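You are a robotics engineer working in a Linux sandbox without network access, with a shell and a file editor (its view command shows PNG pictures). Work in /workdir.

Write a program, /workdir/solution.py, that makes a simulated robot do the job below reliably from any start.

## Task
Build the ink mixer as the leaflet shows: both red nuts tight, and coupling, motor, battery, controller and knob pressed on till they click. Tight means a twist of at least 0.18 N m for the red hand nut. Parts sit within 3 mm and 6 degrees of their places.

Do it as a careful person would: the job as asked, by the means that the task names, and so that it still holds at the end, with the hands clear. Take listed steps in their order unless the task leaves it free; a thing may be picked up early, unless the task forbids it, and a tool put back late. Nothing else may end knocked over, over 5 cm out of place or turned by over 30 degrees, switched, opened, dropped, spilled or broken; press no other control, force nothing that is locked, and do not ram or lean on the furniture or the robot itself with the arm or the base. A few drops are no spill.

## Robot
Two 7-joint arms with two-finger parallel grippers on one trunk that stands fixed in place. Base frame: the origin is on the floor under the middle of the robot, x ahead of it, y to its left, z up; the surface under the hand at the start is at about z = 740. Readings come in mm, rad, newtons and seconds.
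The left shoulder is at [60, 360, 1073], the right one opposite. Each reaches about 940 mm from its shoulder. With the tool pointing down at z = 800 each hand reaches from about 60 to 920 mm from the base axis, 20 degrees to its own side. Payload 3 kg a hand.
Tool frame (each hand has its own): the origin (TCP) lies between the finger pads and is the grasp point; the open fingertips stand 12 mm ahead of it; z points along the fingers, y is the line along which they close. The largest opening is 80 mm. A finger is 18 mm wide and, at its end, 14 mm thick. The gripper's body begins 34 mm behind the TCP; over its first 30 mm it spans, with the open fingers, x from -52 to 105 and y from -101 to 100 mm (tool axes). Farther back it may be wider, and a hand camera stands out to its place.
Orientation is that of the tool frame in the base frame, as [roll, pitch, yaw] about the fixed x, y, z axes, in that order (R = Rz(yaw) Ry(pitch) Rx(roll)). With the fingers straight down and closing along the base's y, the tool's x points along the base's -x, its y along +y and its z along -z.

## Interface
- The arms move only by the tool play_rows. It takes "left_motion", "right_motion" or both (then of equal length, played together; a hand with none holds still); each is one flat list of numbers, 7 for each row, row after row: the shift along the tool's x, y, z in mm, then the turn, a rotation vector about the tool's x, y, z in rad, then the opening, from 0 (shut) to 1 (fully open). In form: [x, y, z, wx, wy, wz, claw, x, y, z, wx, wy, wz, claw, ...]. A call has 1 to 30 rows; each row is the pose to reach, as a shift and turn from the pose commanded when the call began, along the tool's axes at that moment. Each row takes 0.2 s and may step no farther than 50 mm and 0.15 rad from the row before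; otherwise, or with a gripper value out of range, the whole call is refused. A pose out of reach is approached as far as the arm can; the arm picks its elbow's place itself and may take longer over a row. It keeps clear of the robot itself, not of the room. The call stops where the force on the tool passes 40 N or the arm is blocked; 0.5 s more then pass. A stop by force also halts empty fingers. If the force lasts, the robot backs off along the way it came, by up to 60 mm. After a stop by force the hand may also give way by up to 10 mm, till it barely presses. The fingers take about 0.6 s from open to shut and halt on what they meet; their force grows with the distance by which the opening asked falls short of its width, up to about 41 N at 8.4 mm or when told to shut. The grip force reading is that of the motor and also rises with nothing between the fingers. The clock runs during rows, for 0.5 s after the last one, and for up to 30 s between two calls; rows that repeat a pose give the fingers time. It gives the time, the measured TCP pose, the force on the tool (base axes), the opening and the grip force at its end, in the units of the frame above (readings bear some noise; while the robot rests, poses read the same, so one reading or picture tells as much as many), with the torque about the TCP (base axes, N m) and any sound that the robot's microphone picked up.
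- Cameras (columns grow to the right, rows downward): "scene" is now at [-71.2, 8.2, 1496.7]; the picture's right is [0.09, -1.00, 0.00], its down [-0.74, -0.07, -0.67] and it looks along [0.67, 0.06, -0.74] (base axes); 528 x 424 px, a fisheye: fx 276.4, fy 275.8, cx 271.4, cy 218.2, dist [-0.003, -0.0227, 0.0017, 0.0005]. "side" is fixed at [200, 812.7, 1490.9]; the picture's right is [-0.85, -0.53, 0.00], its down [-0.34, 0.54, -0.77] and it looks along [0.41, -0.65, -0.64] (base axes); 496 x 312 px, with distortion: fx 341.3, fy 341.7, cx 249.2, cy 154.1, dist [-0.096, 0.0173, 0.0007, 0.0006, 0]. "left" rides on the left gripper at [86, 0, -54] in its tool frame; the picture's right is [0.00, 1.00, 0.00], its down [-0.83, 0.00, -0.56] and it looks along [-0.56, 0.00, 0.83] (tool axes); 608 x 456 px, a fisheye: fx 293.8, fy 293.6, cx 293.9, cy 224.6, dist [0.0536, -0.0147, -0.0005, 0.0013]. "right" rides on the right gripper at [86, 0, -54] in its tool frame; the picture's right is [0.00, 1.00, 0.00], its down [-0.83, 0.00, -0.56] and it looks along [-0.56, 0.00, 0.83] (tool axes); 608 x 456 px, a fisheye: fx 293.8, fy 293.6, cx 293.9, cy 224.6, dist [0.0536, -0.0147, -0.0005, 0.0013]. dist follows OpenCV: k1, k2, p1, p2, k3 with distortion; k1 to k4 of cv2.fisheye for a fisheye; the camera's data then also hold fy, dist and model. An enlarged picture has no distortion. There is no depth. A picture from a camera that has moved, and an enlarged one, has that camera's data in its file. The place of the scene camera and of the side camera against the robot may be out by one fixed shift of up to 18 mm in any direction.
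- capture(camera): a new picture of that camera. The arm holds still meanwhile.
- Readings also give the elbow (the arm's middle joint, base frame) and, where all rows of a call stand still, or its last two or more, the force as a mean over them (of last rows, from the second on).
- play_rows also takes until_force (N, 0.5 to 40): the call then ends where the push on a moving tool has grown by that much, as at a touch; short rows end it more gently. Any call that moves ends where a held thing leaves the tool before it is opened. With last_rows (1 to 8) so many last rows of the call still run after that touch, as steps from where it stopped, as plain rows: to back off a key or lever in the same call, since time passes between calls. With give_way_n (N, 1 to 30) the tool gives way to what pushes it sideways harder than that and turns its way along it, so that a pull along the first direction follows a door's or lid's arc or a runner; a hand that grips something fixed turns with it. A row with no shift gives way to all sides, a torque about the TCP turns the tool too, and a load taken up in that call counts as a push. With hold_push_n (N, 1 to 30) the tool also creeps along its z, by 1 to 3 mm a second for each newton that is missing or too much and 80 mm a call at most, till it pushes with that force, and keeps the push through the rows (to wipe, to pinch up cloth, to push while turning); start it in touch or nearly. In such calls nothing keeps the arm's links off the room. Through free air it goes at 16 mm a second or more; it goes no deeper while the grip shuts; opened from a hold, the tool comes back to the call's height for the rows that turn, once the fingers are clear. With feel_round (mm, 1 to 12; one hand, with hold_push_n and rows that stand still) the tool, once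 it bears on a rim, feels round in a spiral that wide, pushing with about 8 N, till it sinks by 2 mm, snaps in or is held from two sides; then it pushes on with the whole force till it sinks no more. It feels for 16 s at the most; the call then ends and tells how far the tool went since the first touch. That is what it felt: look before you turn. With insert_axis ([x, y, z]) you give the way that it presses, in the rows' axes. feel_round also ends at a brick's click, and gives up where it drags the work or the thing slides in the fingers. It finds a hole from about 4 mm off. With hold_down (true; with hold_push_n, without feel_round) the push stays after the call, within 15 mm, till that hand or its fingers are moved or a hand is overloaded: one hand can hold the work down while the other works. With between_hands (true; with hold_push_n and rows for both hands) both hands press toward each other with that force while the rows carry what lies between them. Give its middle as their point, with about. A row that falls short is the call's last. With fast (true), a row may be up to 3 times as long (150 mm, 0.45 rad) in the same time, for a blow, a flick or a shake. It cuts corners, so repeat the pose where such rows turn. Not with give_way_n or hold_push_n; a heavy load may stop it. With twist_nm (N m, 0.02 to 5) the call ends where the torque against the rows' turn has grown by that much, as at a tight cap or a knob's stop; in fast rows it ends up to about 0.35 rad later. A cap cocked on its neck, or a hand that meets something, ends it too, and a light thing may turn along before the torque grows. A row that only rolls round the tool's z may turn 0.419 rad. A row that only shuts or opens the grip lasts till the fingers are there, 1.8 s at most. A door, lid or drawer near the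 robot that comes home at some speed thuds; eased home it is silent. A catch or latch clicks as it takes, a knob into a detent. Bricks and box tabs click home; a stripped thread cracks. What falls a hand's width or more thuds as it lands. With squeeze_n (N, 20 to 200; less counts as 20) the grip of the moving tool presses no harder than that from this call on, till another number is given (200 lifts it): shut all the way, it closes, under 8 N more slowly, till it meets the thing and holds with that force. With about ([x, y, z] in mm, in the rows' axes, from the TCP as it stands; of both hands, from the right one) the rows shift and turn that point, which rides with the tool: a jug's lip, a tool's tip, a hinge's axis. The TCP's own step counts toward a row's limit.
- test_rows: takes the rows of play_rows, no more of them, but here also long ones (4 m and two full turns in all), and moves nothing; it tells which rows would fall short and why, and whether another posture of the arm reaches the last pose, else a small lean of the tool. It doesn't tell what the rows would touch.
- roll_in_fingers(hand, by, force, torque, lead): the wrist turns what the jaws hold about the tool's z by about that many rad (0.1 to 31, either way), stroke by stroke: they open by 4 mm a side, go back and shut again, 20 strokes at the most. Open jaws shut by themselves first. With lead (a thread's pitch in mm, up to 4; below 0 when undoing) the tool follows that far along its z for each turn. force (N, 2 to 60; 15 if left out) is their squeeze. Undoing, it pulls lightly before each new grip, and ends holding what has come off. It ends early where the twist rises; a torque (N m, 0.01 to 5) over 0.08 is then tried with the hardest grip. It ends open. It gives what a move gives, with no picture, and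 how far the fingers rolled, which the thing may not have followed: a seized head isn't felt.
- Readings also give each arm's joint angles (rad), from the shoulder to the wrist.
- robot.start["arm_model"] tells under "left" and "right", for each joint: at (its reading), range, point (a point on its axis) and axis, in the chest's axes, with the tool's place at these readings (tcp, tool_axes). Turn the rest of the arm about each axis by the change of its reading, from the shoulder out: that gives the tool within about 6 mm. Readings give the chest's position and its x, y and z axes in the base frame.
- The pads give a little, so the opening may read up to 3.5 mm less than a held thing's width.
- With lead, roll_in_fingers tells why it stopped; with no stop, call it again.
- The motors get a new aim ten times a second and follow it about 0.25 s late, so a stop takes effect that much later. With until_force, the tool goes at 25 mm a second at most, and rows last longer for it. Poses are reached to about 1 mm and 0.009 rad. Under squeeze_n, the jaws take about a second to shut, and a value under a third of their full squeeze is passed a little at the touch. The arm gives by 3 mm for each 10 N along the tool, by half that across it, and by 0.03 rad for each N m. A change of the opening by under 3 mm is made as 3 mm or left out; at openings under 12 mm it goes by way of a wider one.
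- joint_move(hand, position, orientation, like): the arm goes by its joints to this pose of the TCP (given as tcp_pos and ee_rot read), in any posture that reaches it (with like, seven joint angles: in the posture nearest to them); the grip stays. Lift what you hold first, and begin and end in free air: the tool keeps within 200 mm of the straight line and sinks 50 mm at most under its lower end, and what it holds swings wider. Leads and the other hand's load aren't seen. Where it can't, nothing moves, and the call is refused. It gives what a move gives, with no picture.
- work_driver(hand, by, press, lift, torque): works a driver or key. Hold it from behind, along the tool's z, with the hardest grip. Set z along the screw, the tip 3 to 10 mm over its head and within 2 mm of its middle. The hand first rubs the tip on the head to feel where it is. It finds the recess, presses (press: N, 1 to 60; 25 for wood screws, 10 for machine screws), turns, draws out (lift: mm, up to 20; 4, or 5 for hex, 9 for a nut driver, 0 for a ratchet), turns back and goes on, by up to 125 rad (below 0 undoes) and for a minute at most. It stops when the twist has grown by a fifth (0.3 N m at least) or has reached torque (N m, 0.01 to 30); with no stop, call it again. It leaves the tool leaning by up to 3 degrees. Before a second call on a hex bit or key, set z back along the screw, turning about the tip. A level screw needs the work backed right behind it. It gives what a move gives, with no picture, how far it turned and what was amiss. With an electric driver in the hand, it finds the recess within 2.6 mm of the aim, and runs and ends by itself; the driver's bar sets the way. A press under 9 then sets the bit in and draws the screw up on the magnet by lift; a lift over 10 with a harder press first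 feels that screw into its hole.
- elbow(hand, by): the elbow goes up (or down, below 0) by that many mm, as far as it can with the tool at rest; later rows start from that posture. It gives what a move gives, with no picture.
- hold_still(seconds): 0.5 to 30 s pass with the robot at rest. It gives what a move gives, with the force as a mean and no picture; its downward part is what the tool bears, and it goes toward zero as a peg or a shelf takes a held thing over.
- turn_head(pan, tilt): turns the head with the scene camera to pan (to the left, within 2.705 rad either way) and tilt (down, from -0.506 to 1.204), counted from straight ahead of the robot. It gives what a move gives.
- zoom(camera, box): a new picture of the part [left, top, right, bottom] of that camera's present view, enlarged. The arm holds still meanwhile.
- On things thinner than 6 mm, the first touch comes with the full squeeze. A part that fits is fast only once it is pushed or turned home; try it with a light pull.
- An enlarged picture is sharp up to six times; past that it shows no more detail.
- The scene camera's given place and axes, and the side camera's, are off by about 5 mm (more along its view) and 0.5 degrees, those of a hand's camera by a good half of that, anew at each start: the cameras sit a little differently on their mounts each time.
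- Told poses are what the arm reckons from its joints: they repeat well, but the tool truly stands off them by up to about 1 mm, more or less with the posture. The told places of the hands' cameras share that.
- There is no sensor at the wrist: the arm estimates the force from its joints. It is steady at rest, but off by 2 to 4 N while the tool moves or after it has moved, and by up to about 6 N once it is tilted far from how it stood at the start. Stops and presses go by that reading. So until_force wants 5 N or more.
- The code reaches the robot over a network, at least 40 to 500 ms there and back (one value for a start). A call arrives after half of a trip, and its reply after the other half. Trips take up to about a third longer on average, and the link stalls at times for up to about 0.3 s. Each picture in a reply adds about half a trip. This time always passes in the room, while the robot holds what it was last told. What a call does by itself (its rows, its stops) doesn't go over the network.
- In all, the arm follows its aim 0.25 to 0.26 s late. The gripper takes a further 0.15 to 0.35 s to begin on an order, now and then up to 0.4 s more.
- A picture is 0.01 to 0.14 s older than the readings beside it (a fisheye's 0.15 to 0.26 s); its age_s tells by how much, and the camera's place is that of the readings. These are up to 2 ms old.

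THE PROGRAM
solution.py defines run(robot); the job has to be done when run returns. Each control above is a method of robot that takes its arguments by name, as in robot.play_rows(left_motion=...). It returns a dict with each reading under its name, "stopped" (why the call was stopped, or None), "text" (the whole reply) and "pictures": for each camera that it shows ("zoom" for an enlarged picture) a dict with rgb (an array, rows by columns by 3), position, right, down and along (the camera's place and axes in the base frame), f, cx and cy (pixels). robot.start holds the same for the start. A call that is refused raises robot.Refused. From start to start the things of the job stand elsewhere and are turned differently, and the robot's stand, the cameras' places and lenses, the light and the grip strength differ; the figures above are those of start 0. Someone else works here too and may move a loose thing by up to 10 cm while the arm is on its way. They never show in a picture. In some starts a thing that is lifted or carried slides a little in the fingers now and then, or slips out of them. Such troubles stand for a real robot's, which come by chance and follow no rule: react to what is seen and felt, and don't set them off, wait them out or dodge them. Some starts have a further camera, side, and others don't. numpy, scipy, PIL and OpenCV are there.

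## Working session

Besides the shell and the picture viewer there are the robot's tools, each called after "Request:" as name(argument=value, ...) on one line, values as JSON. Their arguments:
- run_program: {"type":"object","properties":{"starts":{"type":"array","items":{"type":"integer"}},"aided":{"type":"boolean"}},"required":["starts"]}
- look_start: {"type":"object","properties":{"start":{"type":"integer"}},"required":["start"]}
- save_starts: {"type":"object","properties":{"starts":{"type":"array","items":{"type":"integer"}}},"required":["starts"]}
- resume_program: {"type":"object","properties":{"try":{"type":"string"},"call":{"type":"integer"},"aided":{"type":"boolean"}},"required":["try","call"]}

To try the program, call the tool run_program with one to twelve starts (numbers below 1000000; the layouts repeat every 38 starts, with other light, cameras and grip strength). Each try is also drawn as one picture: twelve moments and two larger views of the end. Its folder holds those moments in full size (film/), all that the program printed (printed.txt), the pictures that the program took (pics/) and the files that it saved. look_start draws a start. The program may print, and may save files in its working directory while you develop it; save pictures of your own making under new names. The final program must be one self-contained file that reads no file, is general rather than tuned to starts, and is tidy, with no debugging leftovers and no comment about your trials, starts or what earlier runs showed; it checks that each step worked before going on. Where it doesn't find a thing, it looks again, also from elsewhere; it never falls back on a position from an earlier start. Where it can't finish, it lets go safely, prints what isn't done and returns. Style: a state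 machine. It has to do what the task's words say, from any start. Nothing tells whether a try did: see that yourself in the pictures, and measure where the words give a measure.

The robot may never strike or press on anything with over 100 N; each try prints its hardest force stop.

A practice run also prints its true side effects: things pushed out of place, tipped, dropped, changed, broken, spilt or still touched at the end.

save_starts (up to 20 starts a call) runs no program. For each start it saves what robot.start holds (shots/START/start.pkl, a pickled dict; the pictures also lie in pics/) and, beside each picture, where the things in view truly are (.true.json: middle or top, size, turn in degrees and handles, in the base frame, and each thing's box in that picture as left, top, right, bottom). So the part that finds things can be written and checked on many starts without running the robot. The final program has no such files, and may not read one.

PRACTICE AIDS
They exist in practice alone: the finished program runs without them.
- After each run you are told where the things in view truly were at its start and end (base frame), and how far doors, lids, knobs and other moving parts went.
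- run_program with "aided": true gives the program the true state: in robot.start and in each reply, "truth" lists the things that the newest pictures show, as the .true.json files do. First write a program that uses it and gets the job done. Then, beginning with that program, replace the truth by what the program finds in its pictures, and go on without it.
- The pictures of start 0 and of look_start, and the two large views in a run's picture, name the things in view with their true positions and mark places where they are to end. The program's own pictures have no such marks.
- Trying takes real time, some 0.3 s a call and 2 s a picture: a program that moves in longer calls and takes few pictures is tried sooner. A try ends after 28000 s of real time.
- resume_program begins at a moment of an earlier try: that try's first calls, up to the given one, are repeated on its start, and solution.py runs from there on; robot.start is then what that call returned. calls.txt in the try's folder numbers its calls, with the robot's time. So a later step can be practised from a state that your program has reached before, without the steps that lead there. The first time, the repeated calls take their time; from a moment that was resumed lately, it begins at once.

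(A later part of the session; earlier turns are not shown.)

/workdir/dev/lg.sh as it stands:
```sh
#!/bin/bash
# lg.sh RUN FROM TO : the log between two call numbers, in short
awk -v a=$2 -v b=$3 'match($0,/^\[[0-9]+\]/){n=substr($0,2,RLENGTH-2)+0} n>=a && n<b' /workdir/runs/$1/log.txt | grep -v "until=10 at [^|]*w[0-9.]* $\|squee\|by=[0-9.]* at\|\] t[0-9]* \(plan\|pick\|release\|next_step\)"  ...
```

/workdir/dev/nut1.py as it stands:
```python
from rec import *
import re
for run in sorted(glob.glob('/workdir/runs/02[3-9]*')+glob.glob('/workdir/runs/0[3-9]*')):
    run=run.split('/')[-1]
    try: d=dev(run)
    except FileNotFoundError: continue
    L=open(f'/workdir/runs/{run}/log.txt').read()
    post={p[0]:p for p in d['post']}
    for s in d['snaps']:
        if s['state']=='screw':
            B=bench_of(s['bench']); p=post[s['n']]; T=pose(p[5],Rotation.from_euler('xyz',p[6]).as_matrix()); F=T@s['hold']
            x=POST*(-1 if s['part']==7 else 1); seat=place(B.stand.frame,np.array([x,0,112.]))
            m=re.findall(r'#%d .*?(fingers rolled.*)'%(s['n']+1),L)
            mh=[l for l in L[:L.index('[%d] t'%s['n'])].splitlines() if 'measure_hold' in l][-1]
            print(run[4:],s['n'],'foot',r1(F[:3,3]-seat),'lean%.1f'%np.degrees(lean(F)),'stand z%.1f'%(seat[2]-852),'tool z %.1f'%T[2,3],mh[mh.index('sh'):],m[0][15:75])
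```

Request:
run_program(starts=[117,123,124,133,134,135])

```text
start 117: the program ran to its end; ended at 1692 s after 580 calls; force stops 0; side effects: none; picture: runs/028_start117/film.png
truly, at the start (base frame, mm): mixer stand middle [631.0, 218.0, 801.0], turned -113.0 degrees; mixing beaker middle [767.0, 688.0, 779.0], turned -163.0 degrees; stirring paddle middle [789.0, 525.0, 806.0], turned 138.0 degrees; splash lid middle [732.0, 407.0, 756.0], turned -135.0 degrees; spacer tube middle [692.0, 685.0, 784.0], turned -83.0 degrees; spacer tube middle [650.0, 524.0, 792.0], turned 163.0 degrees; mixer bridge middle [755.0, -50.0, 756.0], turned -90.0 degrees; shaft bush middle [718.0, 552.0, 756.0], turned 10.0 degrees; red hand nut middle [470.0, 57.0, 749.0], turned 146.0 degrees; red hand nut middle [511.0, -199.0, 757.0], turned 127.0 degrees; drive coupling middle [405.0, 506.0, 749.0], turned 146.0 degrees; mixer motor middle [427.0, 457.0, 764.0], turned 145.0 degrees; battery pack middle [704.0, -238.0, 760.0], turned -79.0 degrees; speed controller middle [640.0, 49.0, 763.0], turned -112.0 degrees; speed knob middle [588.0, -158.0, 757.0], turned -73.0 degrees; mixer parts board middle [680.0, -75.0, 744.0], turned -90.0 degrees
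truly, at the end (base frame, mm): mixer stand middle [543.0, 221.0, 801.0], turned -115.0 degrees; mixing beaker middle [547.0, 230.0, 789.0], turned 173.0 degrees; stirring paddle middle [547.0, 229.0, 816.0], turned -84.0 degrees; splash lid middle [547.0, 230.0, 826.0], turned -37.0 degrees; spacer tube middle [512.0, 153.0, 798.0], turned -77.0 degrees; spacer tube middle [574.0, 289.0, 798.0], turned 169.0 degrees; mixer bridge middle [543.0, 221.0, 850.0], turned -115.0 degrees; shaft bush middle [547.0, 229.0, 852.0], turned -23.0 degrees; red hand nut middle [574.0, 290.0, 861.0], turned 169.0 degrees; red hand nut middle [511.0, 153.0, 861.0], turned 168.0 degrees; drive coupling middle [547.0, 229.0, 872.0], turned 50.0 degrees; mixer motor middle [547.0, 230.0, 894.0], turned -51.0 degrees; battery pack middle [598.0, 206.0, 872.0], turned 65.0 degrees; speed controller middle [496.0, 253.0, 868.0], turned -115.0 degrees; speed knob middle [496.0, 253.0, 883.0], turned -83.0 degrees; sticker roll middle [625.0, -552.0, 757.0], turned -90.0 degrees

start 123: the program ran to its end; ended at 2718 s after 916 calls; force stops 0; side effects: none; picture: runs/028_start123/film.png
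truly, at the start (base frame, mm): mixer stand middle [766.0, 74.0, 801.0], turned -79.0 degrees; mixing beaker middle [819.0, 490.0, 783.0], turned 38.0 degrees; stirring paddle middle [831.0, 396.0, 806.0], turned 151.0 degrees; splash lid middle [766.0, 271.0, 756.0], turned -135.0 degrees; spacer tube middle [698.0, 443.0, 792.0], turned -123.0 degrees; spacer tube middle [625.0, 332.0, 792.0], turned -177.0 degrees; mixer bridge middle [832.0, -240.0, 756.0], turned 173.0 degrees; shaft bush middle [756.0, 354.0, 756.0], turned 103.0 degrees; red hand nut middle [610.0, -27.0, 749.0], turned 29.0 degrees; red hand nut middle [559.0, -235.0, 757.0], turned 179.0 degrees; drive coupling middle [620.0, 513.0, 757.0], turned 43.0 degrees; mixer motor middle [510.0, 198.0, 764.0], turned 57.0 degrees; battery pack middle [665.0, -129.0, 763.0], turned -131.0 degrees; speed controller middle [755.0, -366.0, 763.0], turned -106.0 degrees; speed knob middle [516.0, -270.0, 749.0], turned 169.0 degrees; mixer parts board middle [730.0, 365.0, 752.0], turned -90.0 degrees
truly, at the end (base frame, mm): mixer stand middle [624.0, 67.0, 801.0], turned -83.0 degrees; mixing beaker middle [623.0, 76.0, 789.0], turned 45.0 degrees; stirring paddle middle [623.0, 76.0, 817.0], turned 167.0 degrees; splash lid middle [623.0, 77.0, 826.0], turned -172.0 degrees; spacer tube middle [634.0, -8.0, 798.0], turned -132.0 degrees; spacer tube middle [615.0, 141.0, 798.0], turned 174.0 degrees; mixer bridge middle [625.0, 67.0, 850.0], turned -83.0 degrees; shaft bush middle [623.0, 77.0, 853.0], turned 138.0 degrees; red hand nut middle [634.0, -7.0, 861.0], turned 19.0 degrees; red hand nut middle [615.0, 141.0, 861.0], turned -166.0 degrees; drive coupling middle [623.0, 78.0, 872.0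], turned 47.0 degrees; mixer motor middle [629.0, 98.0, 900.0], turned 111.0 degrees; battery pack middle [442.0, -93.0, 760.0], turned -151.0 degrees; speed controller middle [755.0, -366.0, 763.0], turned -106.0 degrees; speed knob middle [516.0, -270.0, 749.0], turned 169.0 degrees; yellow t-shirt middle [475.0, -633.0, 772.0], its own corners (two of the hem, then the upper outer ends) [[470.0, -554.0, 741.0], [479.0, -626.0, 741.0], [376.0, -682.0, 741.0], [551.0, -578.0, 741.0]], the middle of its top edge [452.0, -717.0, 745.0], 21% lying open
Not done: battery, controller, knob

start 124: the program ran to its end; ended at 1653 s after 539 calls; force stops 0; side effects: none; picture: runs/028_start124/film.png
truly, at the start (base frame, mm): mixer stand middle [720.0, 130.0, 801.0], turned 172.0 degrees; mixing beaker middle [837.0, 588.0, 779.0], turned 133.0 degrees; stirring paddle middle [801.0, 448.0, 806.0], turned -46.0 degrees; splash lid middle [733.0, 286.0, 756.0], turned -14.0 degrees; spacer tube middle [668.0, 486.0, 792.0], turned -89.0 degrees; spacer tube middle [691.0, 560.0, 792.0], turned 5.0 degrees; mixer bridge middle [797.0, -180.0, 756.0], turned -90.0 degrees; shaft bush middle [749.0, 530.0, 756.0], turned -45.0 degrees; red hand nut middle [560.0, -84.0, 757.0], turned -157.0 degrees; red hand nut middle [570.0, -250.0, 757.0], turned -98.0 degrees; drive coupling middle [590.0, 465.0, 757.0], turned 51.0 degrees; mixer motor middle [606.0, 352.0, 772.0], turned -29.0 degrees; battery pack middle [763.0, -316.0, 763.0], turned -62.0 degrees; speed controller middle [684.0, -61.0, 763.0], turned 44.0 degrees; speed knob middle [627.0, -324.0, 757.0], turned 18.0 degrees; mixer parts board middle [722.0, -204.0, 744.0], turned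 -90.0 degrees
truly, at the end (base frame, mm): mixer stand middle [565.0, 109.0, 801.0], turned -176.0 degrees; mixing beaker middle [575.0, 110.0, 789.0], turned 62.0 degrees; stirring paddle middle [575.0, 109.0, 816.0], turned -41.0 degrees; splash lid middle [575.0, 110.0, 826.0], turned -10.0 degrees; spacer tube middle [490.0, 103.0, 798.0], turned -85.0 degrees; spacer tube middle [639.0, 115.0, 798.0], turned 4.0 degrees; mixer bridge middle [565.0, 109.0, 850.0], turned -176.0 degrees; shaft bush middle [574.0, 109.0, 852.0], turned -19.0 degrees; red hand nut middle [639.0, 114.0, 861.0], turned -132.0 degrees; red hand nut middle [490.0, 104.0, 861.0], turned -133.0 degrees; drive coupling middle [575.0, 109.0, 872.0], turned 48.0 degrees; mixer motor middle [575.0, 109.0, 894.0], turned -56.0 degrees; battery pack middle [579.0, 54.0, 872.0], turned 4.0 degrees; speed controller middle [571.0, 165.0, 868.0], turned 4.0 degrees; speed knob middle [571.0, 165.0, 883.0], turned 22.0 degrees; yellow t-shirt middle [475.0, -583.0, 772.0], its own corners (two of the hem, then the upper outer ends) [[470.0, -504.0, 741.0], [479.0, -576.0, 741.0], [376.0, -632.0, 741.0], [551.0, -528.0, 741.0]], the middle of its top edge [452.0, -667.0, 745.0], 21% lying open

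start 133: the program ran to its end; ended at 1455 s after 510 calls; force stops 0; side effects: none; picture: runs/028_start133/film.png
truly, at the start (base frame, mm): mixer stand middle [714.0, 61.0, 801.0], turned -97.0 degrees; mixing beaker middle [828.0, 532.0, 780.0], turned -168.0 degrees; stirring paddle middle [821.0, 382.0, 806.0], turned -48.0 degrees; splash lid middle [801.0, 223.0, 756.0], turned -92.0 degrees; spacer tube middle [764.0, 444.0, 792.0], turned 105.0 degrees; spacer tube middle [699.0, 419.0, 792.0], turned -67.0 degrees; mixer bridge middle [805.0, -200.0, 756.0], turned -90.0 degrees; shaft bush middle [646.0, 476.0, 756.0], turned 116.0 degrees; red hand nut middle [500.0, -109.0, 749.0], turned 146.0 degrees; red hand nut middle [667.0, -419.0, 749.0], turned -152.0 degrees; drive coupling middle [619.0, 341.0, 757.0], turned -22.0 degrees; mixer motor middle [522.0, 194.0, 764.0], turned -20.0 degrees; battery pack middle [688.0, -297.0, 763.0], turned 99.0 degrees; speed controller middle [694.0, -220.0, 763.0], turned 117.0 degrees; speed knob middle [465.0, -178.0, 749.0], turned -43.0 degrees; mixer parts board middle [730.0, 365.0, 752.0], turned -90.0 degrees
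truly, at the end (base frame, mm): mixer stand middle [602.0, 64.0, 801.0], turned -94.0 degrees; mixing beaker middle [603.0, 73.0, 789.0], turned -111.0 degrees; stirring paddle middle [604.0, 73.0, 816.0], turned -49.0 degrees; splash lid middle [603.0, 73.0, 826.0], turned -111.0 degrees; spacer tube middle [597.0, -11.0, 798.0], turned 101.0 degrees; spacer tube middle [608.0, 138.0, 798.0], turned -70.0 degrees; mixer bridge middle [603.0, 63.0, 850.0], turned -94.0 degrees; shaft bush middle [604.0, 73.0, 852.0], turned 112.0 degrees; red hand nut middle [608.0, 139.0, 861.0], turned 131.0 degrees; red hand nut middle [597.0, -11.0, 861.0], turned -169.0 degrees; drive coupling middle [604.0, 73.0, 872.0], turned -19.0 degrees; mixer motor middle [603.0, 73.0, 894.0], turned 86.0 degrees; battery pack middle [659.0, 69.0, 872.0], turned 86.0 degrees; speed controller middle [547.0, 77.0, 868.0], turned -94.0 degrees; speed knob middle [547.0, 77.0, 883.0], turned -33.0 degrees; yellow t-shirt middle [475.0, -633.0, 772.0], its own corners (two of the hem, then the upper outer ends) [[470.0, -554.0, 741.0], [479.0, -626.0, 741.0], [376.0, -682.0, 741.0], [551.0, -578.0, 741.0]], the middle of its top edge [452.0, -717.0, 745.0], 21% lying open

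start 134: the program ran to its end; ended at 1599 s after 498 calls; force stops 0; side effects: none; picture: runs/028_start134/film.png
truly, at the start (base frame, mm): mixer stand middle [752.0, 152.0, 801.0], turned 1.0 degrees; mixing beaker middle [830.0, 568.0, 783.0], turned -18.0 degrees; stirring paddle middle [730.0, 587.0, 806.0], turned 174.0 degrees; splash lid middle [742.0, 360.0, 756.0], turned -122.0 degrees; spacer tube middle [770.0, 474.0, 792.0], turned -139.0 degrees; spacer tube middle [641.0, 450.0, 792.0], turned 64.0 degrees; mixer bridge middle [793.0, -92.0, 756.0], turned -87.0 degrees; shaft bush middle [637.0, 555.0, 756.0], turned -33.0 degrees; red hand nut middle [553.0, -33.0, 757.0], turned 29.0 degrees; red hand nut middle [596.0, -249.0, 757.0], turned 148.0 degrees; drive coupling middle [570.0, 462.0, 757.0], turned -23.0 degrees; mixer motor middle [553.0, 286.0, 768.0], turned 173.0 degrees; battery pack middle [698.0, -282.0, 762.0], turned 122.0 degrees; speed controller middle [672.0, 32.0, 762.0], turned -40.0 degrees; speed knob middle [552.0, -117.0, 757.0], turned -110.0 degrees; mixer parts board middle [720.0, -122.0, 744.0], turned -87.0 degrees
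truly, at the end (base frame, mm): mixer stand middle [537.0, 137.0, 801.0], turned -2.0 degrees; mixing beaker middle [528.0, 137.0, 789.0], turned -65.0 degrees; stirring paddle middle [528.0, 136.0, 816.0], turned 178.0 degrees; splash lid middle [529.0, 136.0, 826.0], turned 11.0 degrees; spacer tube middle [613.0, 134.0, 798.0], turned -141.0 degrees; spacer tube middle [462.0, 139.0, 798.0], turned 58.0 degrees; mixer bridge middle [538.0, 137.0, 850.0], turned -2.0 degrees; shaft bush middle [528.0, 136.0, 852.0], turned -49.0 degrees; red hand nut middle [612.0, 134.0, 861.0], turned 5.0 degrees; red hand nut middle [462.0, 139.0, 861.0], turned 162.0 degrees; drive coupling middle [527.0, 136.0, 872.0], turned -17.0 degrees; mixer motor middle [528.0, 137.0, 894.0], turned 113.0 degrees; battery pack middle [530.0, 193.0, 872.0], turned 178.0 degrees; speed controller middle [526.0, 81.0, 868.0], turned -2.0 degrees; speed knob middle [526.0, 81.0, 883.0], turned -111.0 degrees; yellow t-shirt middle [475.0, -533.0, 772.0], its own corners (two of the hem, then the upper outer ends) [[470.0, -454.0, 741.0], [479.0, -526.0, 741.0], [376.0, -582.0, 741.0], [551.0, -478.0, 741.0]], the middle of its top edge [452.0, -617.0, 745.0], 21% lying open

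start 135: the program ran to its end; ended at 1583 s after 509 calls; force stops 0; side effects: none; picture: runs/028_start135/film.png
truly, at the start (base frame, mm): mixer stand middle [616.0, 117.0, 801.0], turned 174.0 degrees; mixing beaker middle [744.0, 583.0, 780.0], turned 52.0 degrees; stirring paddle middle [538.0, 654.0, 753.0], turned 19.0 degrees; splash lid middle [701.0, 342.0, 756.0], turned -168.0 degrees; spacer tube middle [640.0, 508.0, 792.0], turned 169.0 degrees; spacer tube middle [615.0, 452.0, 792.0], turned -1.0 degrees; mixer bridge middle [752.0, -101.0, 756.0], turned 96.0 degrees; shaft bush middle [717.0, 445.0, 756.0], turned 55.0 degrees; red hand nut middle [468.0, -83.0, 749.0], turned 155.0 degrees; red hand nut middle [602.0, -203.0, 757.0], turned 118.0 degrees; drive coupling middle [552.0, 448.0, 757.0], turned 29.0 degrees; mixer motor middle [416.0, 294.0, 764.0], turned 12.0 degrees; battery pack middle [695.0, -272.0, 763.0], turned 69.0 degrees; speed controller middle [601.0, -73.0, 763.0], turned -117.0 degrees; speed knob middle [522.0, -188.0, 757.0], turned 42.0 degrees; mixer parts board middle [680.0, 415.0, 752.0], turned -90.0 degrees
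truly, at the end (base frame, mm): mixer stand middle [550.0, 114.0, 801.0], turned 173.0 degrees; mixing beaker middle [561.0, 113.0, 789.0], turned 1.0 degrees; stirring paddle middle [560.0, 113.0, 816.0], turned 173.0 degrees; splash lid middle [560.0, 113.0, 826.0], turned -175.0 degrees; spacer tube middle [476.0, 123.0, 798.0], turned 161.0 degrees; spacer tube middle [625.0, 104.0, 798.0], turned -23.0 degrees; mixer bridge middle [550.0, 113.0, 850.0], turned 173.0 degrees; shaft bush middle [560.0, 113.0, 852.0], turned 67.0 degrees; red hand nut middle [476.0, 123.0, 861.0], turned 157.0 degrees; red hand nut middle [625.0, 105.0, 861.0], turned 160.0 degrees; drive coupling middle [560.0, 113.0, 872.0], turned 23.0 degrees; mixer motor middle [560.0, 112.0, 894.0], turned -117.0 degrees; battery pack middle [553.0, 57.0, 872.0], turned -7.0 degrees; speed controller middle [567.0, 168.0, 868.0], turned -7.0 degrees; speed knob middle [567.0, 168.0, 883.0], turned 36.0 degrees; yellow t-shirt middle [425.0, -583.0, 772.0], its own corners (two of the hem, then the upper outer ends) [[420.0, -504.0, 741.0], [429.0, -576.0, 741.0], [326.0, -632.0, 741.0], [501.0, -528.0, 741.0]], the middle of its top edge [402.0, -667.0, 745.0], 21% lying open
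```

```bash
cd /workdir && python3 dev/sum.py 028
```

```text
028_start117 t1688 DRAW_STAND@28 beak@61 padd@96 SLIP short384 PUT_BACK@107 DROPPED@107 SEARCH@107 S lid@158 SLIP heard:thud short257 PUT_BACK@171 DROPPED@173 SEARCH@173 spac@203 brid@248 REACH REACH REACH REACH REACH REACH short158 PUT_BACK@273 REACH f bush@310 nut@336 f f f f coup@394 moto@420 S batt@462 S cont@512 knob@543 FINISH@579 
028_start123 t2704 nut@28 S DRAW_STAND@50 DRAW_STAND@61 beak@89 padd@123 lid@145 spac@169 f f brid@217 bush@241 nut@266 f f f BAD@322 coup@326 moto@351 S batt@392 S SLIP short460 PUT_BACK@426 DROPPED@426 SEARCH@426 S SLIP short136 PUT_BACK@452 DROPPED@452 SEARCH@452 S UNTWIST heard:pop slid17/27 trackFalse FIND_MIXER@498 tuneFalse trackFalse FIND_MIXER@558 tuneFalse trackFalse FIND_MIXER@621 tuneFalse trackFalse FIND_MIXER@683 tuneFalse trackFalse FIND_MIXER@745 tuneFalse trackFalse FIND_MIXER@807 tuneFalse trackFalse FIND_MIXER@869 tuneFalse GIVE_UP@914 FINISH@914 ['Not done: battery, controller, knob']
028_start124 t1648 DRAW_STAND@27 DRAW_STAND@40 trackFalse DRAW_STAND@59 beak@88 padd@120 lid@140 spac@165 f brid@211 f bush@237 nut@262 f f f coup@325 moto@347 SEARCH@352 S batt@402 S f cont@449 S knob@505 FINISH@538 
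028_start133 t1449 moto@28 S DRAW_STAND@48 DRAW_STAND@60 DRAW_STAND@70 beak@103 padd@135 lid@157 spac@180 brid@226 bush@250 nut@274 f f f coup@337 moto@360 batt@385 S f cont@439 knob@470 f FINISH@508 
028_start134 t1594 DRAW_STAND@27 beak@58 padd@87 lid@111 spac@133 brid@177 f bush@202 SEARCH@210 nut@240 f f coup@295 moto@317 S batt@361 S cont@404 S knob@463 FINISH@497 
028_start135 t1577 DRAW_STAND@27 DRAW_STAND@39 beak@68 padd@101 S lid@144 spac@166 f f brid@215 bush@239 nut@265 f f f coup@322 moto@344 S batt@387 S f cont@433 knob@471 f FINISH@507 
```

```bash
cd /workdir && dev/lg.sh 028_start123 266 560 230
```

```text
[266] t698 locate nut
recognise [271, 273] [559.1, -234.9, 748.1] L0.0 sh0.83 ev120 sc0.61 rival [559.1, -235.0, 772.2] L179.8 sh0.52 ev42 sc0.38
SEAT right w28 z18 tilt 0->0 lean 0->0 to [616.0, 145.0]
[279] t732 carry nut
measure_hold [282] True sh0.82 d[-0.6, -0.1, 0.0] rot[-0.0, 13.0, 0.0]
track_mixer [282] True sh0.80 d[0.4, -0.2, -0.4] rot[1.0, -0.0, -2.0]
[282] t738 insert nut
#284 r until=7 at [616.6, 143.8, 877.0] F[-1.0, -0.0, 2.0] w27.7 row 2: TOUCH
[284] t742 screw nut
#285 r hold_=10 feel_=4 at [615.6, 143.7, 876.9] F[-2.0, 0.0, 2.0] w27.7 went: [-1.0, 0.0, 0.0] | row 3: SANK
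#286 r by=31 lead=1.25 torqu=0.3 at [615.2, 143.7, 872.8] F[-1.0, -1.0, 2.0] w44.0 fingers rolled: 18.675 | strokes: 7
#287 r by=31 lead=1.25 torqu=0.3 at [615.3, 143.7, 868.0] F[-1.0, -1.0, 1.0] w44.0 fingers rolled: 15.708 | strokes: 6
#288 r by=31 lead=1.25 torqu=0.3 at [614.7, 144.0, 867.8] F[0.0, -1.0, 1.0] w43.5 fingers rolled: 10.385 | strokes: 8 | stopped: TWIST
[290] t959 check nut
track_mixer [292, 295] True sh0.83 d[-1.1, -0.0, 0.3] rot[-3.0, 3.0, 11.0]
seat error [0.4, -0.2, 0.2] [615.0, 144.1, 852.1] L0.0 sh0.84 ev118 sc0.62 fast
[295] t975 locate nut
recognise [298, 300] [420.5, -89.2, 740.0] L0.0 sh0.83 ev121 sc0.62 rival [420.5, -89.2, 764.2] L179.8 sh0.46 ev22 sc0.34
SEAT right w28 z14 tilt 0->0 lean 0->0 to [639.0, -4.0]
[306] t1001 carry nut
measure_hold [308] True sh0.77 d[-0.3, -0.1, 0.5] rot[-0.0, 8.0, 0.0]
track_mixer [308] True sh0.68 d[-0.2, 0.3, -0.8] rot[4.0, 0.0, -2.0]
[308] t1005 insert nut
#310 r until=7 at [638.9, -4.6, 876.4] F[-1.0, -1.0, 1.0] w27.7 row 2: TOUCH
#311 r hold_=10 feel_=4 at [638.5, -4.9, 873.8] F[1.0, 0.0, 1.0] w27.7 went: [0.0, -0.1, 0.0] | row 3: SANK
#312 r until=7 at [638.5, -4.9, 873.8] F[0.0, -1.0, 1.0] w27.7 row 1: TOUCH
[312] t1016 screw nut
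#313 r hold_=10 feel_=4 at [638.0, -5.7, 873.8] F[14.0, 6.0, 4.0] w27.7 went: [-0.6, -0.7, -0.1]
#314 r by=31 lead=1.25 torqu=0.3 at [634.1, -8.1, 869.6] F[-0.0, -1.0, 1.0] w43.3 fingers rolled: 19.024 | strokes: 7
#315 r by=31 lead=1.25 torqu=0.3 at [634.1, -7.1, 866.3] F[-0.0, -1.0, 1.0] w42.3 fingers rolled: 15.708 | strokes: 6
#316 r by=31 lead=1.25 torqu=0.3 at [634.0, -7.3, 865.5] F[-1.0, -1.0, 2.0] w42.1 fingers rolled: 3.194 | strokes: 5 | stopped: TWIST
[318] t1209 check nut
track_mixer [320, 322] True sh0.76 d[-1.9, -3.2, 0.2] rot[-1.0, -0.0, -30.0]
seat error [-3.0, 4.6, -0.2] [638.6, -5.7, 851.1] L10.6 sh0.26 ev-37 sc0.18 fast
[322] t1218 locate nut
recognise [324, 326] [633.9, -7.9, 852.0] L0.0 sh0.83 ev121 sc0.61 rival [633.9, -8.0, 876.0] L179.5 sh0.53 ev48 sc0.40
[326] t1230 locate coupling
recognise [329, 331] [619.6, 513.0, 748.2] L0.0 sh0.88 ev140 sc0.61 rival [621.2, 514.7, 763.8] L174.5 sh0.40 ev-0 sc0.29
SEAT left w24 z15 tilt 0->0 lean 0->0 to [622.0, 76.0]
[337] t1259 carry coupling
measure_hold [340] True sh0.86 d[0.2, -0.0, 0.2] rot[-0.0, 11.0, 0.0]
track_mixer [340] True sh0.76 d[-0.4, 0.5, 0.2] rot[3.0, 0.0, -1.0]
[340] t1266 insert coupling
#342 l until=7 at [622.4, 76.1, 884.5] F[1.0, -0.0, -2.0] w23.0 row 2: TOUCH
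[342] t1270 press coupling
#343 l until=30 at [622.9, 75.1, 877.3] F[0.0, 1.0, 5.0] w23.0 heard: snap | row 23: TOUCH
[345] t1278 check coupling
track_mixer [347, 351] True sh0.74 d[-0.0, -0.4, 0.3] rot[-5.0, -2.0, 2.0]
seat error [0.2, 0.5, 0.7] [622.2, 75.6, 862.8] L0.0 sh0.80 ev116 sc0.58 fast
[351] t1290 locate motor
recognise [354, 356] [487.0, 163.2, 764.3] L90.3 sh0.72 ev429 sc0.53 rival [550.2, 260.0, 761.5] L87.9 sh0.51 ev150 sc0.35
STAGE left w48 z69 tilt 42->-48 lean 90->0 to [600.0, 310.0]
[363] t1319 set_down motor
measure_hold [366] True sh0.77 d[0.1, 0.4, 0.1] rot[-3.0, -13.0, 4.0]
#367 l until=8 at [599.2, 310.5, 821.9] F[-2.0, -0.0, -2.0] w47.9 
#368 l until=5 at [599.7, 309.8, 817.5] F[-3.0, 0.0, -1.0] w47.9 row 6: TOUCH
[370] t1334 locate motor
recognise [372, 374] [599.8, 310.4, 748.3] L0.0 sh0.74 ev494 sc0.47 rival [600.1, 310.7, 827.9] L179.8 sh0.38 ev-22 sc0.23
SEAT left w48 z53 tilt 0->0 lean 0->0 to [623.0, 76.0]
[381] t1361 carry motor
measure_hold [383] True sh0.69 d[0.2, 0.1, 0.8] rot[-5.0, -13.0, -0.0]
track_mixer [383] True sh0.68 d[0.2, 0.5, -0.2] rot[3.0, -1.0, 0.0]
[383] t1365 insert motor
#385 l until=7 at [622.6, 76.5, 905.4] F[-0.0, -2.0, -1.0] w48.0 row 2: TOUCH
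[385] t1370 press motor
#386 l until=30 at [623.3, 76.8, 904.3] F[0.0, -1.0, 0.0] w48.0 heard: snap | row 18: TOUCH
[388] t1377 check motor
track_mixer [390, 392] True sh0.74 d[-0.0, -0.4, 0.0] rot[-3.0, 1.0, -1.0]
seat error [0.1, -0.1, 0.3] [623.2, 76.3, 852.3] L0.0 sh0.69 ev407 sc0.44 fast
[392] t1387 locate battery
recognise [396, 399] [680.5, -142.4, 763.0] L90.5 sh0.89 ev306 sc0.65 rival [652.1, -117.4, 763.5] L91.8 sh0.58 ev109 sc0.42
STAGE right w50 z21 tilt -24->51 lean 90->15 to [440.0, -85.0]
[405] t1420 set_down battery
measure_hold [408] True sh0.92 d[1.0, -0.1, -0.8] rot[3.0, 5.0, -2.0]
#409 r until=8 at [440.1, -88.5, 768.8] F[3.0, 1.0, 1.0] w50.0 
#410 r until=5 at [440.2, -88.0, 764.2] F[2.0, 2.0, 0.0] w50.0 row 6: TOUCH
[412] t1436 locate battery
recognise [415, 417] [440.4, -79.3, 739.9] L0.0 sh0.88 ev333 sc0.52 rival [440.3, -78.5, 777.3] L177.0 sh0.74 ev170 sc0.39
SEAT left w50 z32 tilt 15->15 lean 0->0 to [679.0, 83.0]
[425] t1469 carry battery
#426 l  at [439.8, -79.3, 921.6] F[0.0, -0.0, -1.0] w0.0 row 5: the held thing left the tool
TRAVEL SHORT left miss 460 to [679.0, 83.0, 905.0] tilt 15 joints [0.7, 0.39, 0.22, 1.91, -0.28, 1.07, -0.5]
[426] t1471 put_back battery
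[426] t1471 dropped battery
[426] t1471 search battery
review [431, 433, 436, 438] 
found bat(403,-232 L90) con(755,-367 L2) kno(516,-271 L2)
[438] t1508 locate battery
recognise [440, 444] [389.3, -246.2, 755.0] L89.9 sh0.87 ev291 sc0.65 rival [415.3, -217.7, 757.5] L96.4 sh0.56 ev104 sc0.42
STAGE right w50 z22 tilt 42->-33 lean 90->15 to [463.0, -135.0]
[451] t1537 set_down battery
#452 r  at [436.4, -173.1, 824.3] F[-1.0, -2.0, 3.0] w10.5 row 13: the held thing left the tool
TRAVEL SHORT right miss 136 to [461.0, -131.0, 791.0] tilt 33 joints [0.9, 0.32, -0.49, 2.39, 0.47, 0.9, -1.52]
[452] t1541 put_back battery
[452] t1541 dropped battery
[452] t1541 search battery
review [454, 456, 459, 461] 
found bat(408,-179 L90) con(755,-367 L2) kno(516,-271 L2)
[461] t1567 locate battery
recognise [463, 465] [392.0, -166.1, 755.0] L90.1 sh0.92 ev308 sc0.68 rival [422.2, -189.2, 755.4] L91.2 sh0.59 ev110 sc0.43
STAGE right w50 z22 tilt 42->-33 lean 90->15 to [443.0, -95.0]
[472] t1593 set_down battery
measure_hold [475] True sh0.95 d[0.6, 0.0, 0.2] rot[-1.0, -7.0, 1.0]
#476 r until=8 at [441.0, -90.9, 772.0] F[-2.0, -3.0, 2.0] w50.0 
#477 r until=5 at [440.7, -90.8, 765.9] F[-2.0, -1.0, 2.0] w50.0 row 7: TOUCH
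[479] t1609 locate battery
recognise [482, 484] [441.5, -92.0, 740.0] L0.1 sh0.88 ev313 sc0.54 rival [441.1, -91.8, 777.5] L178.3 sh0.69 ev141 sc0.38
SEAT left w50 z32 tilt 15->15 lean 0->0 to [679.0, 83.0]
#487 r posit=[540.3, -579.8, 1060.2] orien=[3.14, 0.005, -3.141] like=[-0.43081483308343604, -0.04819967495500997, 8.19304137816847e-05, 2.1561926105901787, 0.004129331395344088, 1.0297553105211112, -0.4330010453868893] at [540.4,
[494] t1648 carry battery
#495 l  at [677.7, 84.4, 980.9] F[-3.0, -2.0, -1.0] w45.2 heard: pop
measure_hold [498] True sh0.70 d[-8.8, 0.1, 17.2] rot[2.0, 27.0, -1.0]
track_mixer [498] False sh0.33 d[0.0, 0.0, 0.0] rot[-0.0, 0.0, 0.0]
[498] t1656 find_mixer battery
measure_hold [501] True sh0.91 d[-0.2, -0.1, -0.6] rot[0.0, -1.0, -0.0]
#502 l until=8 at [437.8, -86.7, 794.8] F[-1.0, -3.0, -0.0] w45.2 
#503 l until=5 at [438.8, -86.5, 790.6] F[-2.0, -1.0, -0.0] w45.2 row 5: TOUCH
tune [507, 510, 512, 515] False sh0.30 d[0.0, 0.0, 0.0]
tune [517, 519, 521, 523, 525, 527, 530, 532, 534, 536, 538, 541] True sh0.34 d[0.3, -0.4, -0.0]
[541] t1760 locate battery
recognise [544, 546] [441.8, -92.1, 740.8] L0.1 sh0.85 ev311 sc0.49 rival [441.8, -92.5, 777.2] L179.0 sh0.74 ev151 sc0.39
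SEAT left w50 z32 tilt 15->15 lean 0->0 to [679.0, 83.0]
[555] t1803 carry battery
measure_hold [558] True sh0.70 d[0.8, -0.0, -0.7] rot[-1.0, -20.0, 0.0]
track_mixer [558] False sh0.28 d[0.0, 0.0, 0.0] rot[0.0, -0.0, -0.0]
[558] t1810 find_mixer battery
measure_hold [561] True sh0.91 d[-0.3, -0.3, 0.1] rot[3.0, 8.0, -2.0]
#562 l until=8 at [441.7, -92.7, 776.1] F[1.0, 0.0, -1.0] w49.8 
#563 l until=5 at [442.2, -92.8, 771.9] F[-0.0, -2.0, 1.0] w49.8 row 5: TOUCH
tune [567, 570, 572, 575] False sh0.31 d[0.0, 0.0, 0.0]
tune [578, 580, 582, 584, 586, 588, 591, 593, 595, 597, 599, 604] True sh0.34 d[0.0, 0.1, 0.0]
```

View /workdir/runs/028_start123/film.png

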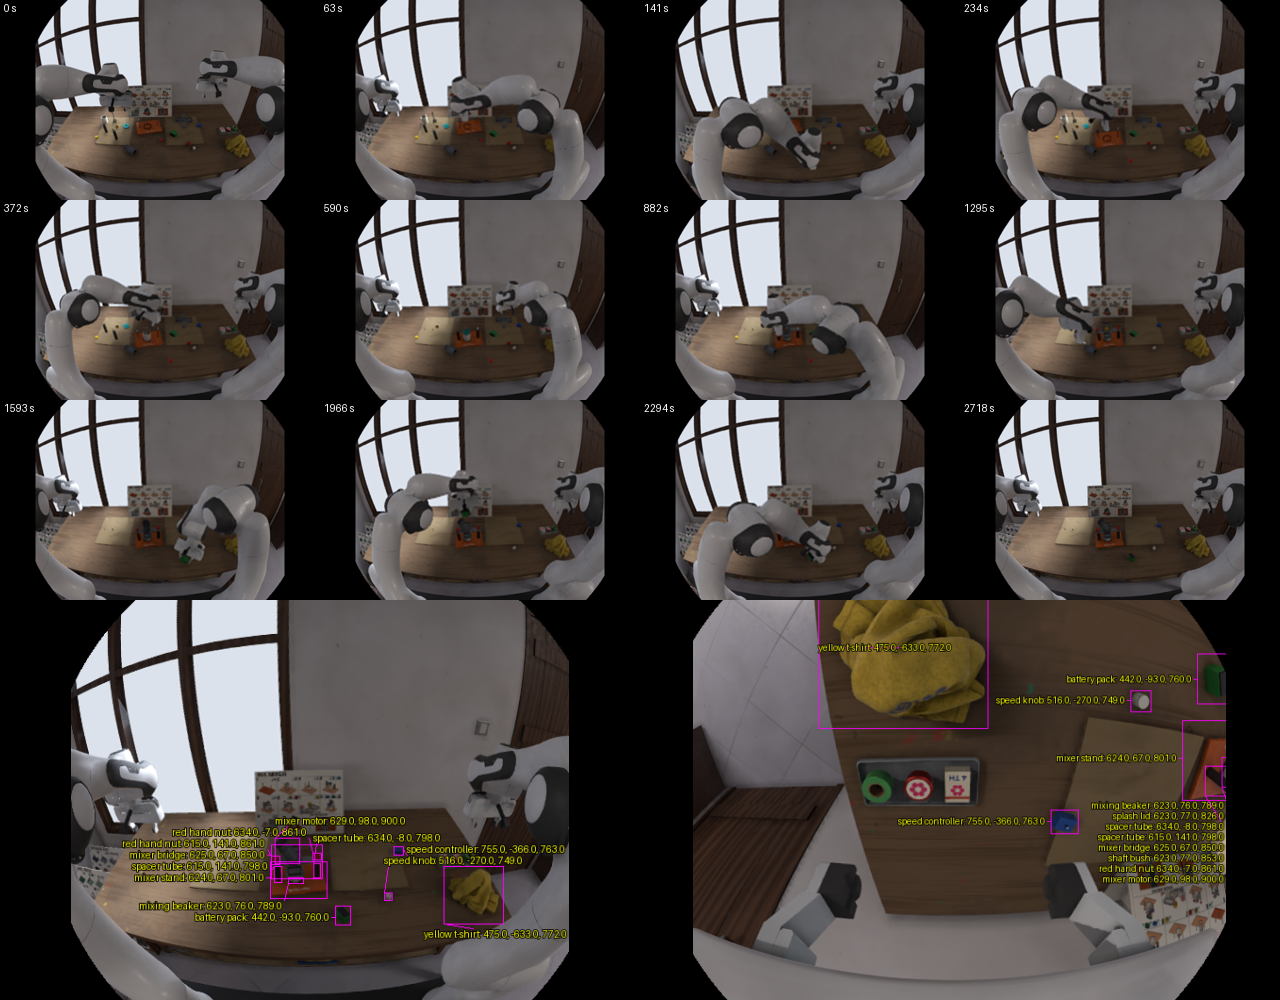

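```bash
cd /workdir && for r in 117 124 133 134 135; do echo == $r; awk '/insert nut/{p=1} /release nut/{p=0} p' runs/028_start$r/log.txt | grep -v "by=31" | cut -c1-150 | sed 's/the \(left\|right\) tool went since the first touch/went/;s/^ *//'; done; python3 dev/nut1.py | tail -12 | cut -c1-130
```

```text
== 117
[352] t840 insert nut
#353 l until=10 at [577.1, 290.1, 882.0] F[2.0, -1.0, 1.0] w27.7 
#354 l until=7 at [577.0, 290.3, 876.8] F[2.0, -1.0, 1.0] w27.7 row 2 (left hand): TOUCH
#355 l hold_=10 feel_=4 at [576.2, 289.4, 873.3] F[0.0, -1.0, 2.0] w27.7 went: [-1.0, -0.9, -3.5] | row 3 (le
#356 l until=7 at [576.2, 289.4, 873.3] F[1.0, -1.0, 1.0] w27.7 row 1 (left hand): TOUCH
[356] t851 screw nut
#357 l hold_=10 feel_=4 at [574.5, 289.8, 873.1] F[4.0, -2.0, 5.0] w27.7 went: [-1.7, 0.8, -0.1]
[380] t1080 insert nut
#381 r until=10 at [512.0, 153.9, 880.9] F[-0.0, -1.0, 0.0] w27.7 
#382 r until=7 at [511.8, 154.0, 876.5] F[-0.0, 1.0, -1.0] w27.7 row 2 (right hand): TOUCH
#383 r hold_=10 feel_=4 at [510.8, 153.5, 873.2] F[-1.0, -1.0, 2.0] w27.7 went: [-1.2, -0.4, -3.2] | row 3 (
#384 r until=7 at [510.8, 153.5, 873.2] F[0.0, 0.0, 1.0] w27.7 row 1 (right hand): TOUCH
[384] t1090 screw nut
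#385 r hold_=10 feel_=4 at [510.8, 153.5, 873.2] F[0.0, -0.0, 2.0] w27.7 went: [0.0, 0.0, 0.0] | row 3 (righ
== 124
[283] t692 insert nut
#284 l until=10 at [639.5, 115.3, 882.5] F[-3.0, -2.0, 1.0] w27.7 
#285 l until=7 at [639.5, 115.0, 874.3] F[-2.0, -1.0, 1.0] w27.7 row 2 (left hand): TOUCH
[285] t696 screw nut
#286 l hold_=10 feel_=4 at [639.4, 115.1, 874.2] F[-2.0, -1.0, 1.0] w27.7 went: [0.0, 0.0, -0.1] | row 3 (lef
[311] t916 insert nut
#312 r until=10 at [490.0, 102.8, 882.3] F[0.0, 2.0, 2.0] w27.7 
#313 r until=7 at [490.3, 103.4, 877.3] F[1.0, 1.0, 1.0] w27.7 row 2 (right hand): TOUCH
#314 r hold_=10 feel_=4 at [491.0, 104.5, 873.8] F[1.0, 0.0, 2.0] w27.7 went: [0.5, 1.1, -3.4] | row 3 (righ
#315 r until=7 at [491.0, 104.5, 873.8] F[1.0, 0.0, 2.0] w27.7 row 1 (right hand): TOUCH
[315] t927 screw nut
#316 r hold_=10 feel_=4 at [491.0, 104.5, 873.8] F[1.0, 0.0, 2.0] w27.7 went: [0.0, 0.0, 0.0] | row 3 (right
== 133
[295] t651 insert nut
#296 l until=10 at [608.0, 139.3, 882.5] F[1.0, 1.0, 1.0] w27.9 
#297 l until=7 at [609.1, 139.7, 877.8] F[0.0, -1.0, -1.0] w27.5 row 2 (left hand): TOUCH
#298 l hold_=10 feel_=4 at [608.4, 139.2, 874.0] F[1.0, -1.0, 1.0] w27.5 went: [-0.6, -0.1, -2.9] | row 3 (le
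#299 l until=7 at [608.4, 139.2, 874.0] F[0.0, -1.0, 1.0] w27.5 row 1 (left hand): TOUCH
[299] t660 screw nut
#300 l hold_=10 feel_=4 at [608.4, 139.2, 874.0] F[-0.0, 0.0, 2.0] w27.5 went: [0.0, 0.0, 0.0] | row 3 (left 
[325] t872 insert nut
#326 r until=10 at [598.0, -11.7, 881.8] F[2.0, -0.0, 1.0] w27.9 
#327 r until=7 at [597.3, -11.2, 873.7] F[1.0, 0.0, -0.0] w27.9 row 2 (right hand): TOUCH
[327] t875 screw nut
#328 r hold_=10 feel_=4 at [597.3, -11.3, 873.7] F[3.0, 1.0, -1.0] w27.9 went: [0.0, -0.1, 0.0] | row 3 (rig
== 134
[254] t684 insert nut
#255 r until=10 at [461.8, 139.3, 881.8] F[2.0, -1.0, 2.0] w27.6 
#256 r until=7 at [461.5, 139.0, 873.5] F[0.0, 0.0, 2.0] w27.6 row 2 (right hand): TOUCH
[256] t688 screw nut
#257 r hold_=10 feel_=4 at [461.4, 139.0, 873.5] F[-0.0, 0.0, 3.0] w27.6 went: [0.0, 0.0, 0.0] | row 3 (righ
[283] t906 insert nut
#284 l until=10 at [611.1, 134.8, 881.8] F[-2.0, 1.0, 2.0] w27.6 
#285 l until=7 at [612.3, 134.3, 873.2] F[2.0, -0.0, -1.0] w27.6 row 2 (left hand): TOUCH
[285] t910 screw nut
#286 l hold_=10 feel_=4 at [612.6, 134.5, 872.7] F[1.0, 2.0, -2.0] w27.6 went: [0.4, 0.2, 0.0] | row 3 (left 
== 135
[279] t694 insert nut
#280 r until=10 at [625.2, 105.3, 882.5] F[2.0, -1.0, 0.0] w27.6 
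#281 r until=7 at [625.0, 105.2, 877.2] F[2.0, 1.0, 0.0] w27.6 row 2 (right hand): TOUCH
#282 r hold_=10 feel_=4 at [623.9, 105.3, 874.0] F[2.0, -1.0, 2.0] w27.6 went: [-1.0, 0.1, -3.3] | row 3 (ri
#283 r until=7 at [623.9, 105.3, 874.0] F[2.0, -0.0, 2.0] w27.6 row 1 (right hand): TOUCH
[283] t705 screw nut
#284 r hold_=10 feel_=4 at [623.9, 105.3, 874.0] F[3.0, -0.0, 2.0] w27.6 went: [0.0, 0.0, 0.0] | row 3 (righ
[310] t935 insert nut
#311 l until=10 at [474.9, 123.3, 881.9] F[0.0, -0.0, 2.0] w27.6 
#312 l until=7 at [475.4, 123.3, 873.9] F[-0.0, 0.0, 3.0] w27.6 row 2 (left hand): TOUCH
[312] t939 screw nut
#313 l hold_=10 feel_=4 at [475.3, 123.3, 873.9] F[1.0, 1.0, 2.0] w27.6 went: [0.0, 0.0, 0.0] | row 3 (left h
start91 465 foot [-0.1, -0.5, 7.4] lean0.2 stand z-0.5 tool z 872.9 sh0.73 d[-0.6, -0.0, 0.6] rot[0.0, 2.0, -0.0]  17.977 | stroke
start119 281 foot [-0.4, 0.3, 9.4] lean0.4 stand z0.9 tool z 877.0 sh0.77 d[-1.3, -0.0, 0.3] rot[0.0, -12.0, 0.0]  20.071 | stroke
start119 307 foot [-0.6, -0.5, 7.4] lean0.1 stand z-0.0 tool z 873.8 sh0.83 d[-0.7, -0.0, 0.0] rot[-0.0, 8.0, 0.0]  18.675 | strok
start122 342 foot [-0.1, -0.6, 6.8] lean0.0 stand z-0.3 tool z 874.4 sh0.81 d[-0.4, 0.1, 0.0] rot[0.0, 9.0, -0.0]  18.5 | strokes:
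start122 372 foot [0.4, -0.8, 8.9] lean0.2 stand z-0.3 tool z 877.0 sh0.78 d[-1.2, -0.1, -0.3] rot[-0.0, 6.0, -0.0]  18.5 | stroke
start125 253 foot [0.1, 0.1, 7.0] lean0.4 stand z0.8 tool z 874.6 sh0.78 d[-0.3, -0.1, 0.5] rot[0.0, 4.0, 0.0]  17.279 | strokes: 
start125 297 foot [-0.1, 1.1, 7.4] lean0.3 stand z0.8 tool z 874.6 sh0.78 d[-1.4, 0.0, -0.5] rot[0.0, 16.0, 0.0]  18.85 | strokes:
start126 243 foot [0.5, 0.1, 6.7] lean0.1 stand z0.9 tool z 873.2 sh0.79 d[-0.2, 0.0, -0.3] rot[-0.0, -1.0, -0.0]  17.279 | stroke
start126 267 foot [-0.3, 0.5, 6.9] lean0.2 stand z-0.1 tool z 873.8 sh0.77 d[-0.8, -0.1, 0.5] rot[0.0, -2.0, -0.0]  18.151 | strok
start130 255 foot [-0.6, -0.0, 6.3] lean0.2 stand z-0.0 tool z 873.0 sh0.78 d[-1.4, 0.0, 0.3] rot[-1.0, -10.0, 0.0]  20.071 | stro
start130 309 foot [-0.1, -0.0, 6.8] lean0.1 stand z-0.1 tool z 874.3 sh0.83 d[-0.3, 0.0, 0.5] rot[0.0, 1.0, 0.0]  18.675 | strokes
start132 344 foot [0.9, 0.8, 7.5] lean0.2 stand z2.4 tool z 886.3 sh0.76 d[-2.5, -0.0, 2.1] rot[0.0, -35.0, -0.0]  3.316 | strokesTraceback (most recent call last):
  File "/workdir/dev/nut1.py", line 15, in <module>
    print(run[4:],s['n'],'foot',r1(F[:3,3]-seat),'lean%.1f'%np.degrees(lean(F)),'stand z%.1f'%(seat[2]-852),'tool z %.1f'%T[2,3],mh[mh.index('sh'):],m[0][15:75])
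                                                                                                                                                     ~^^^
IndexError: list index out of range
```

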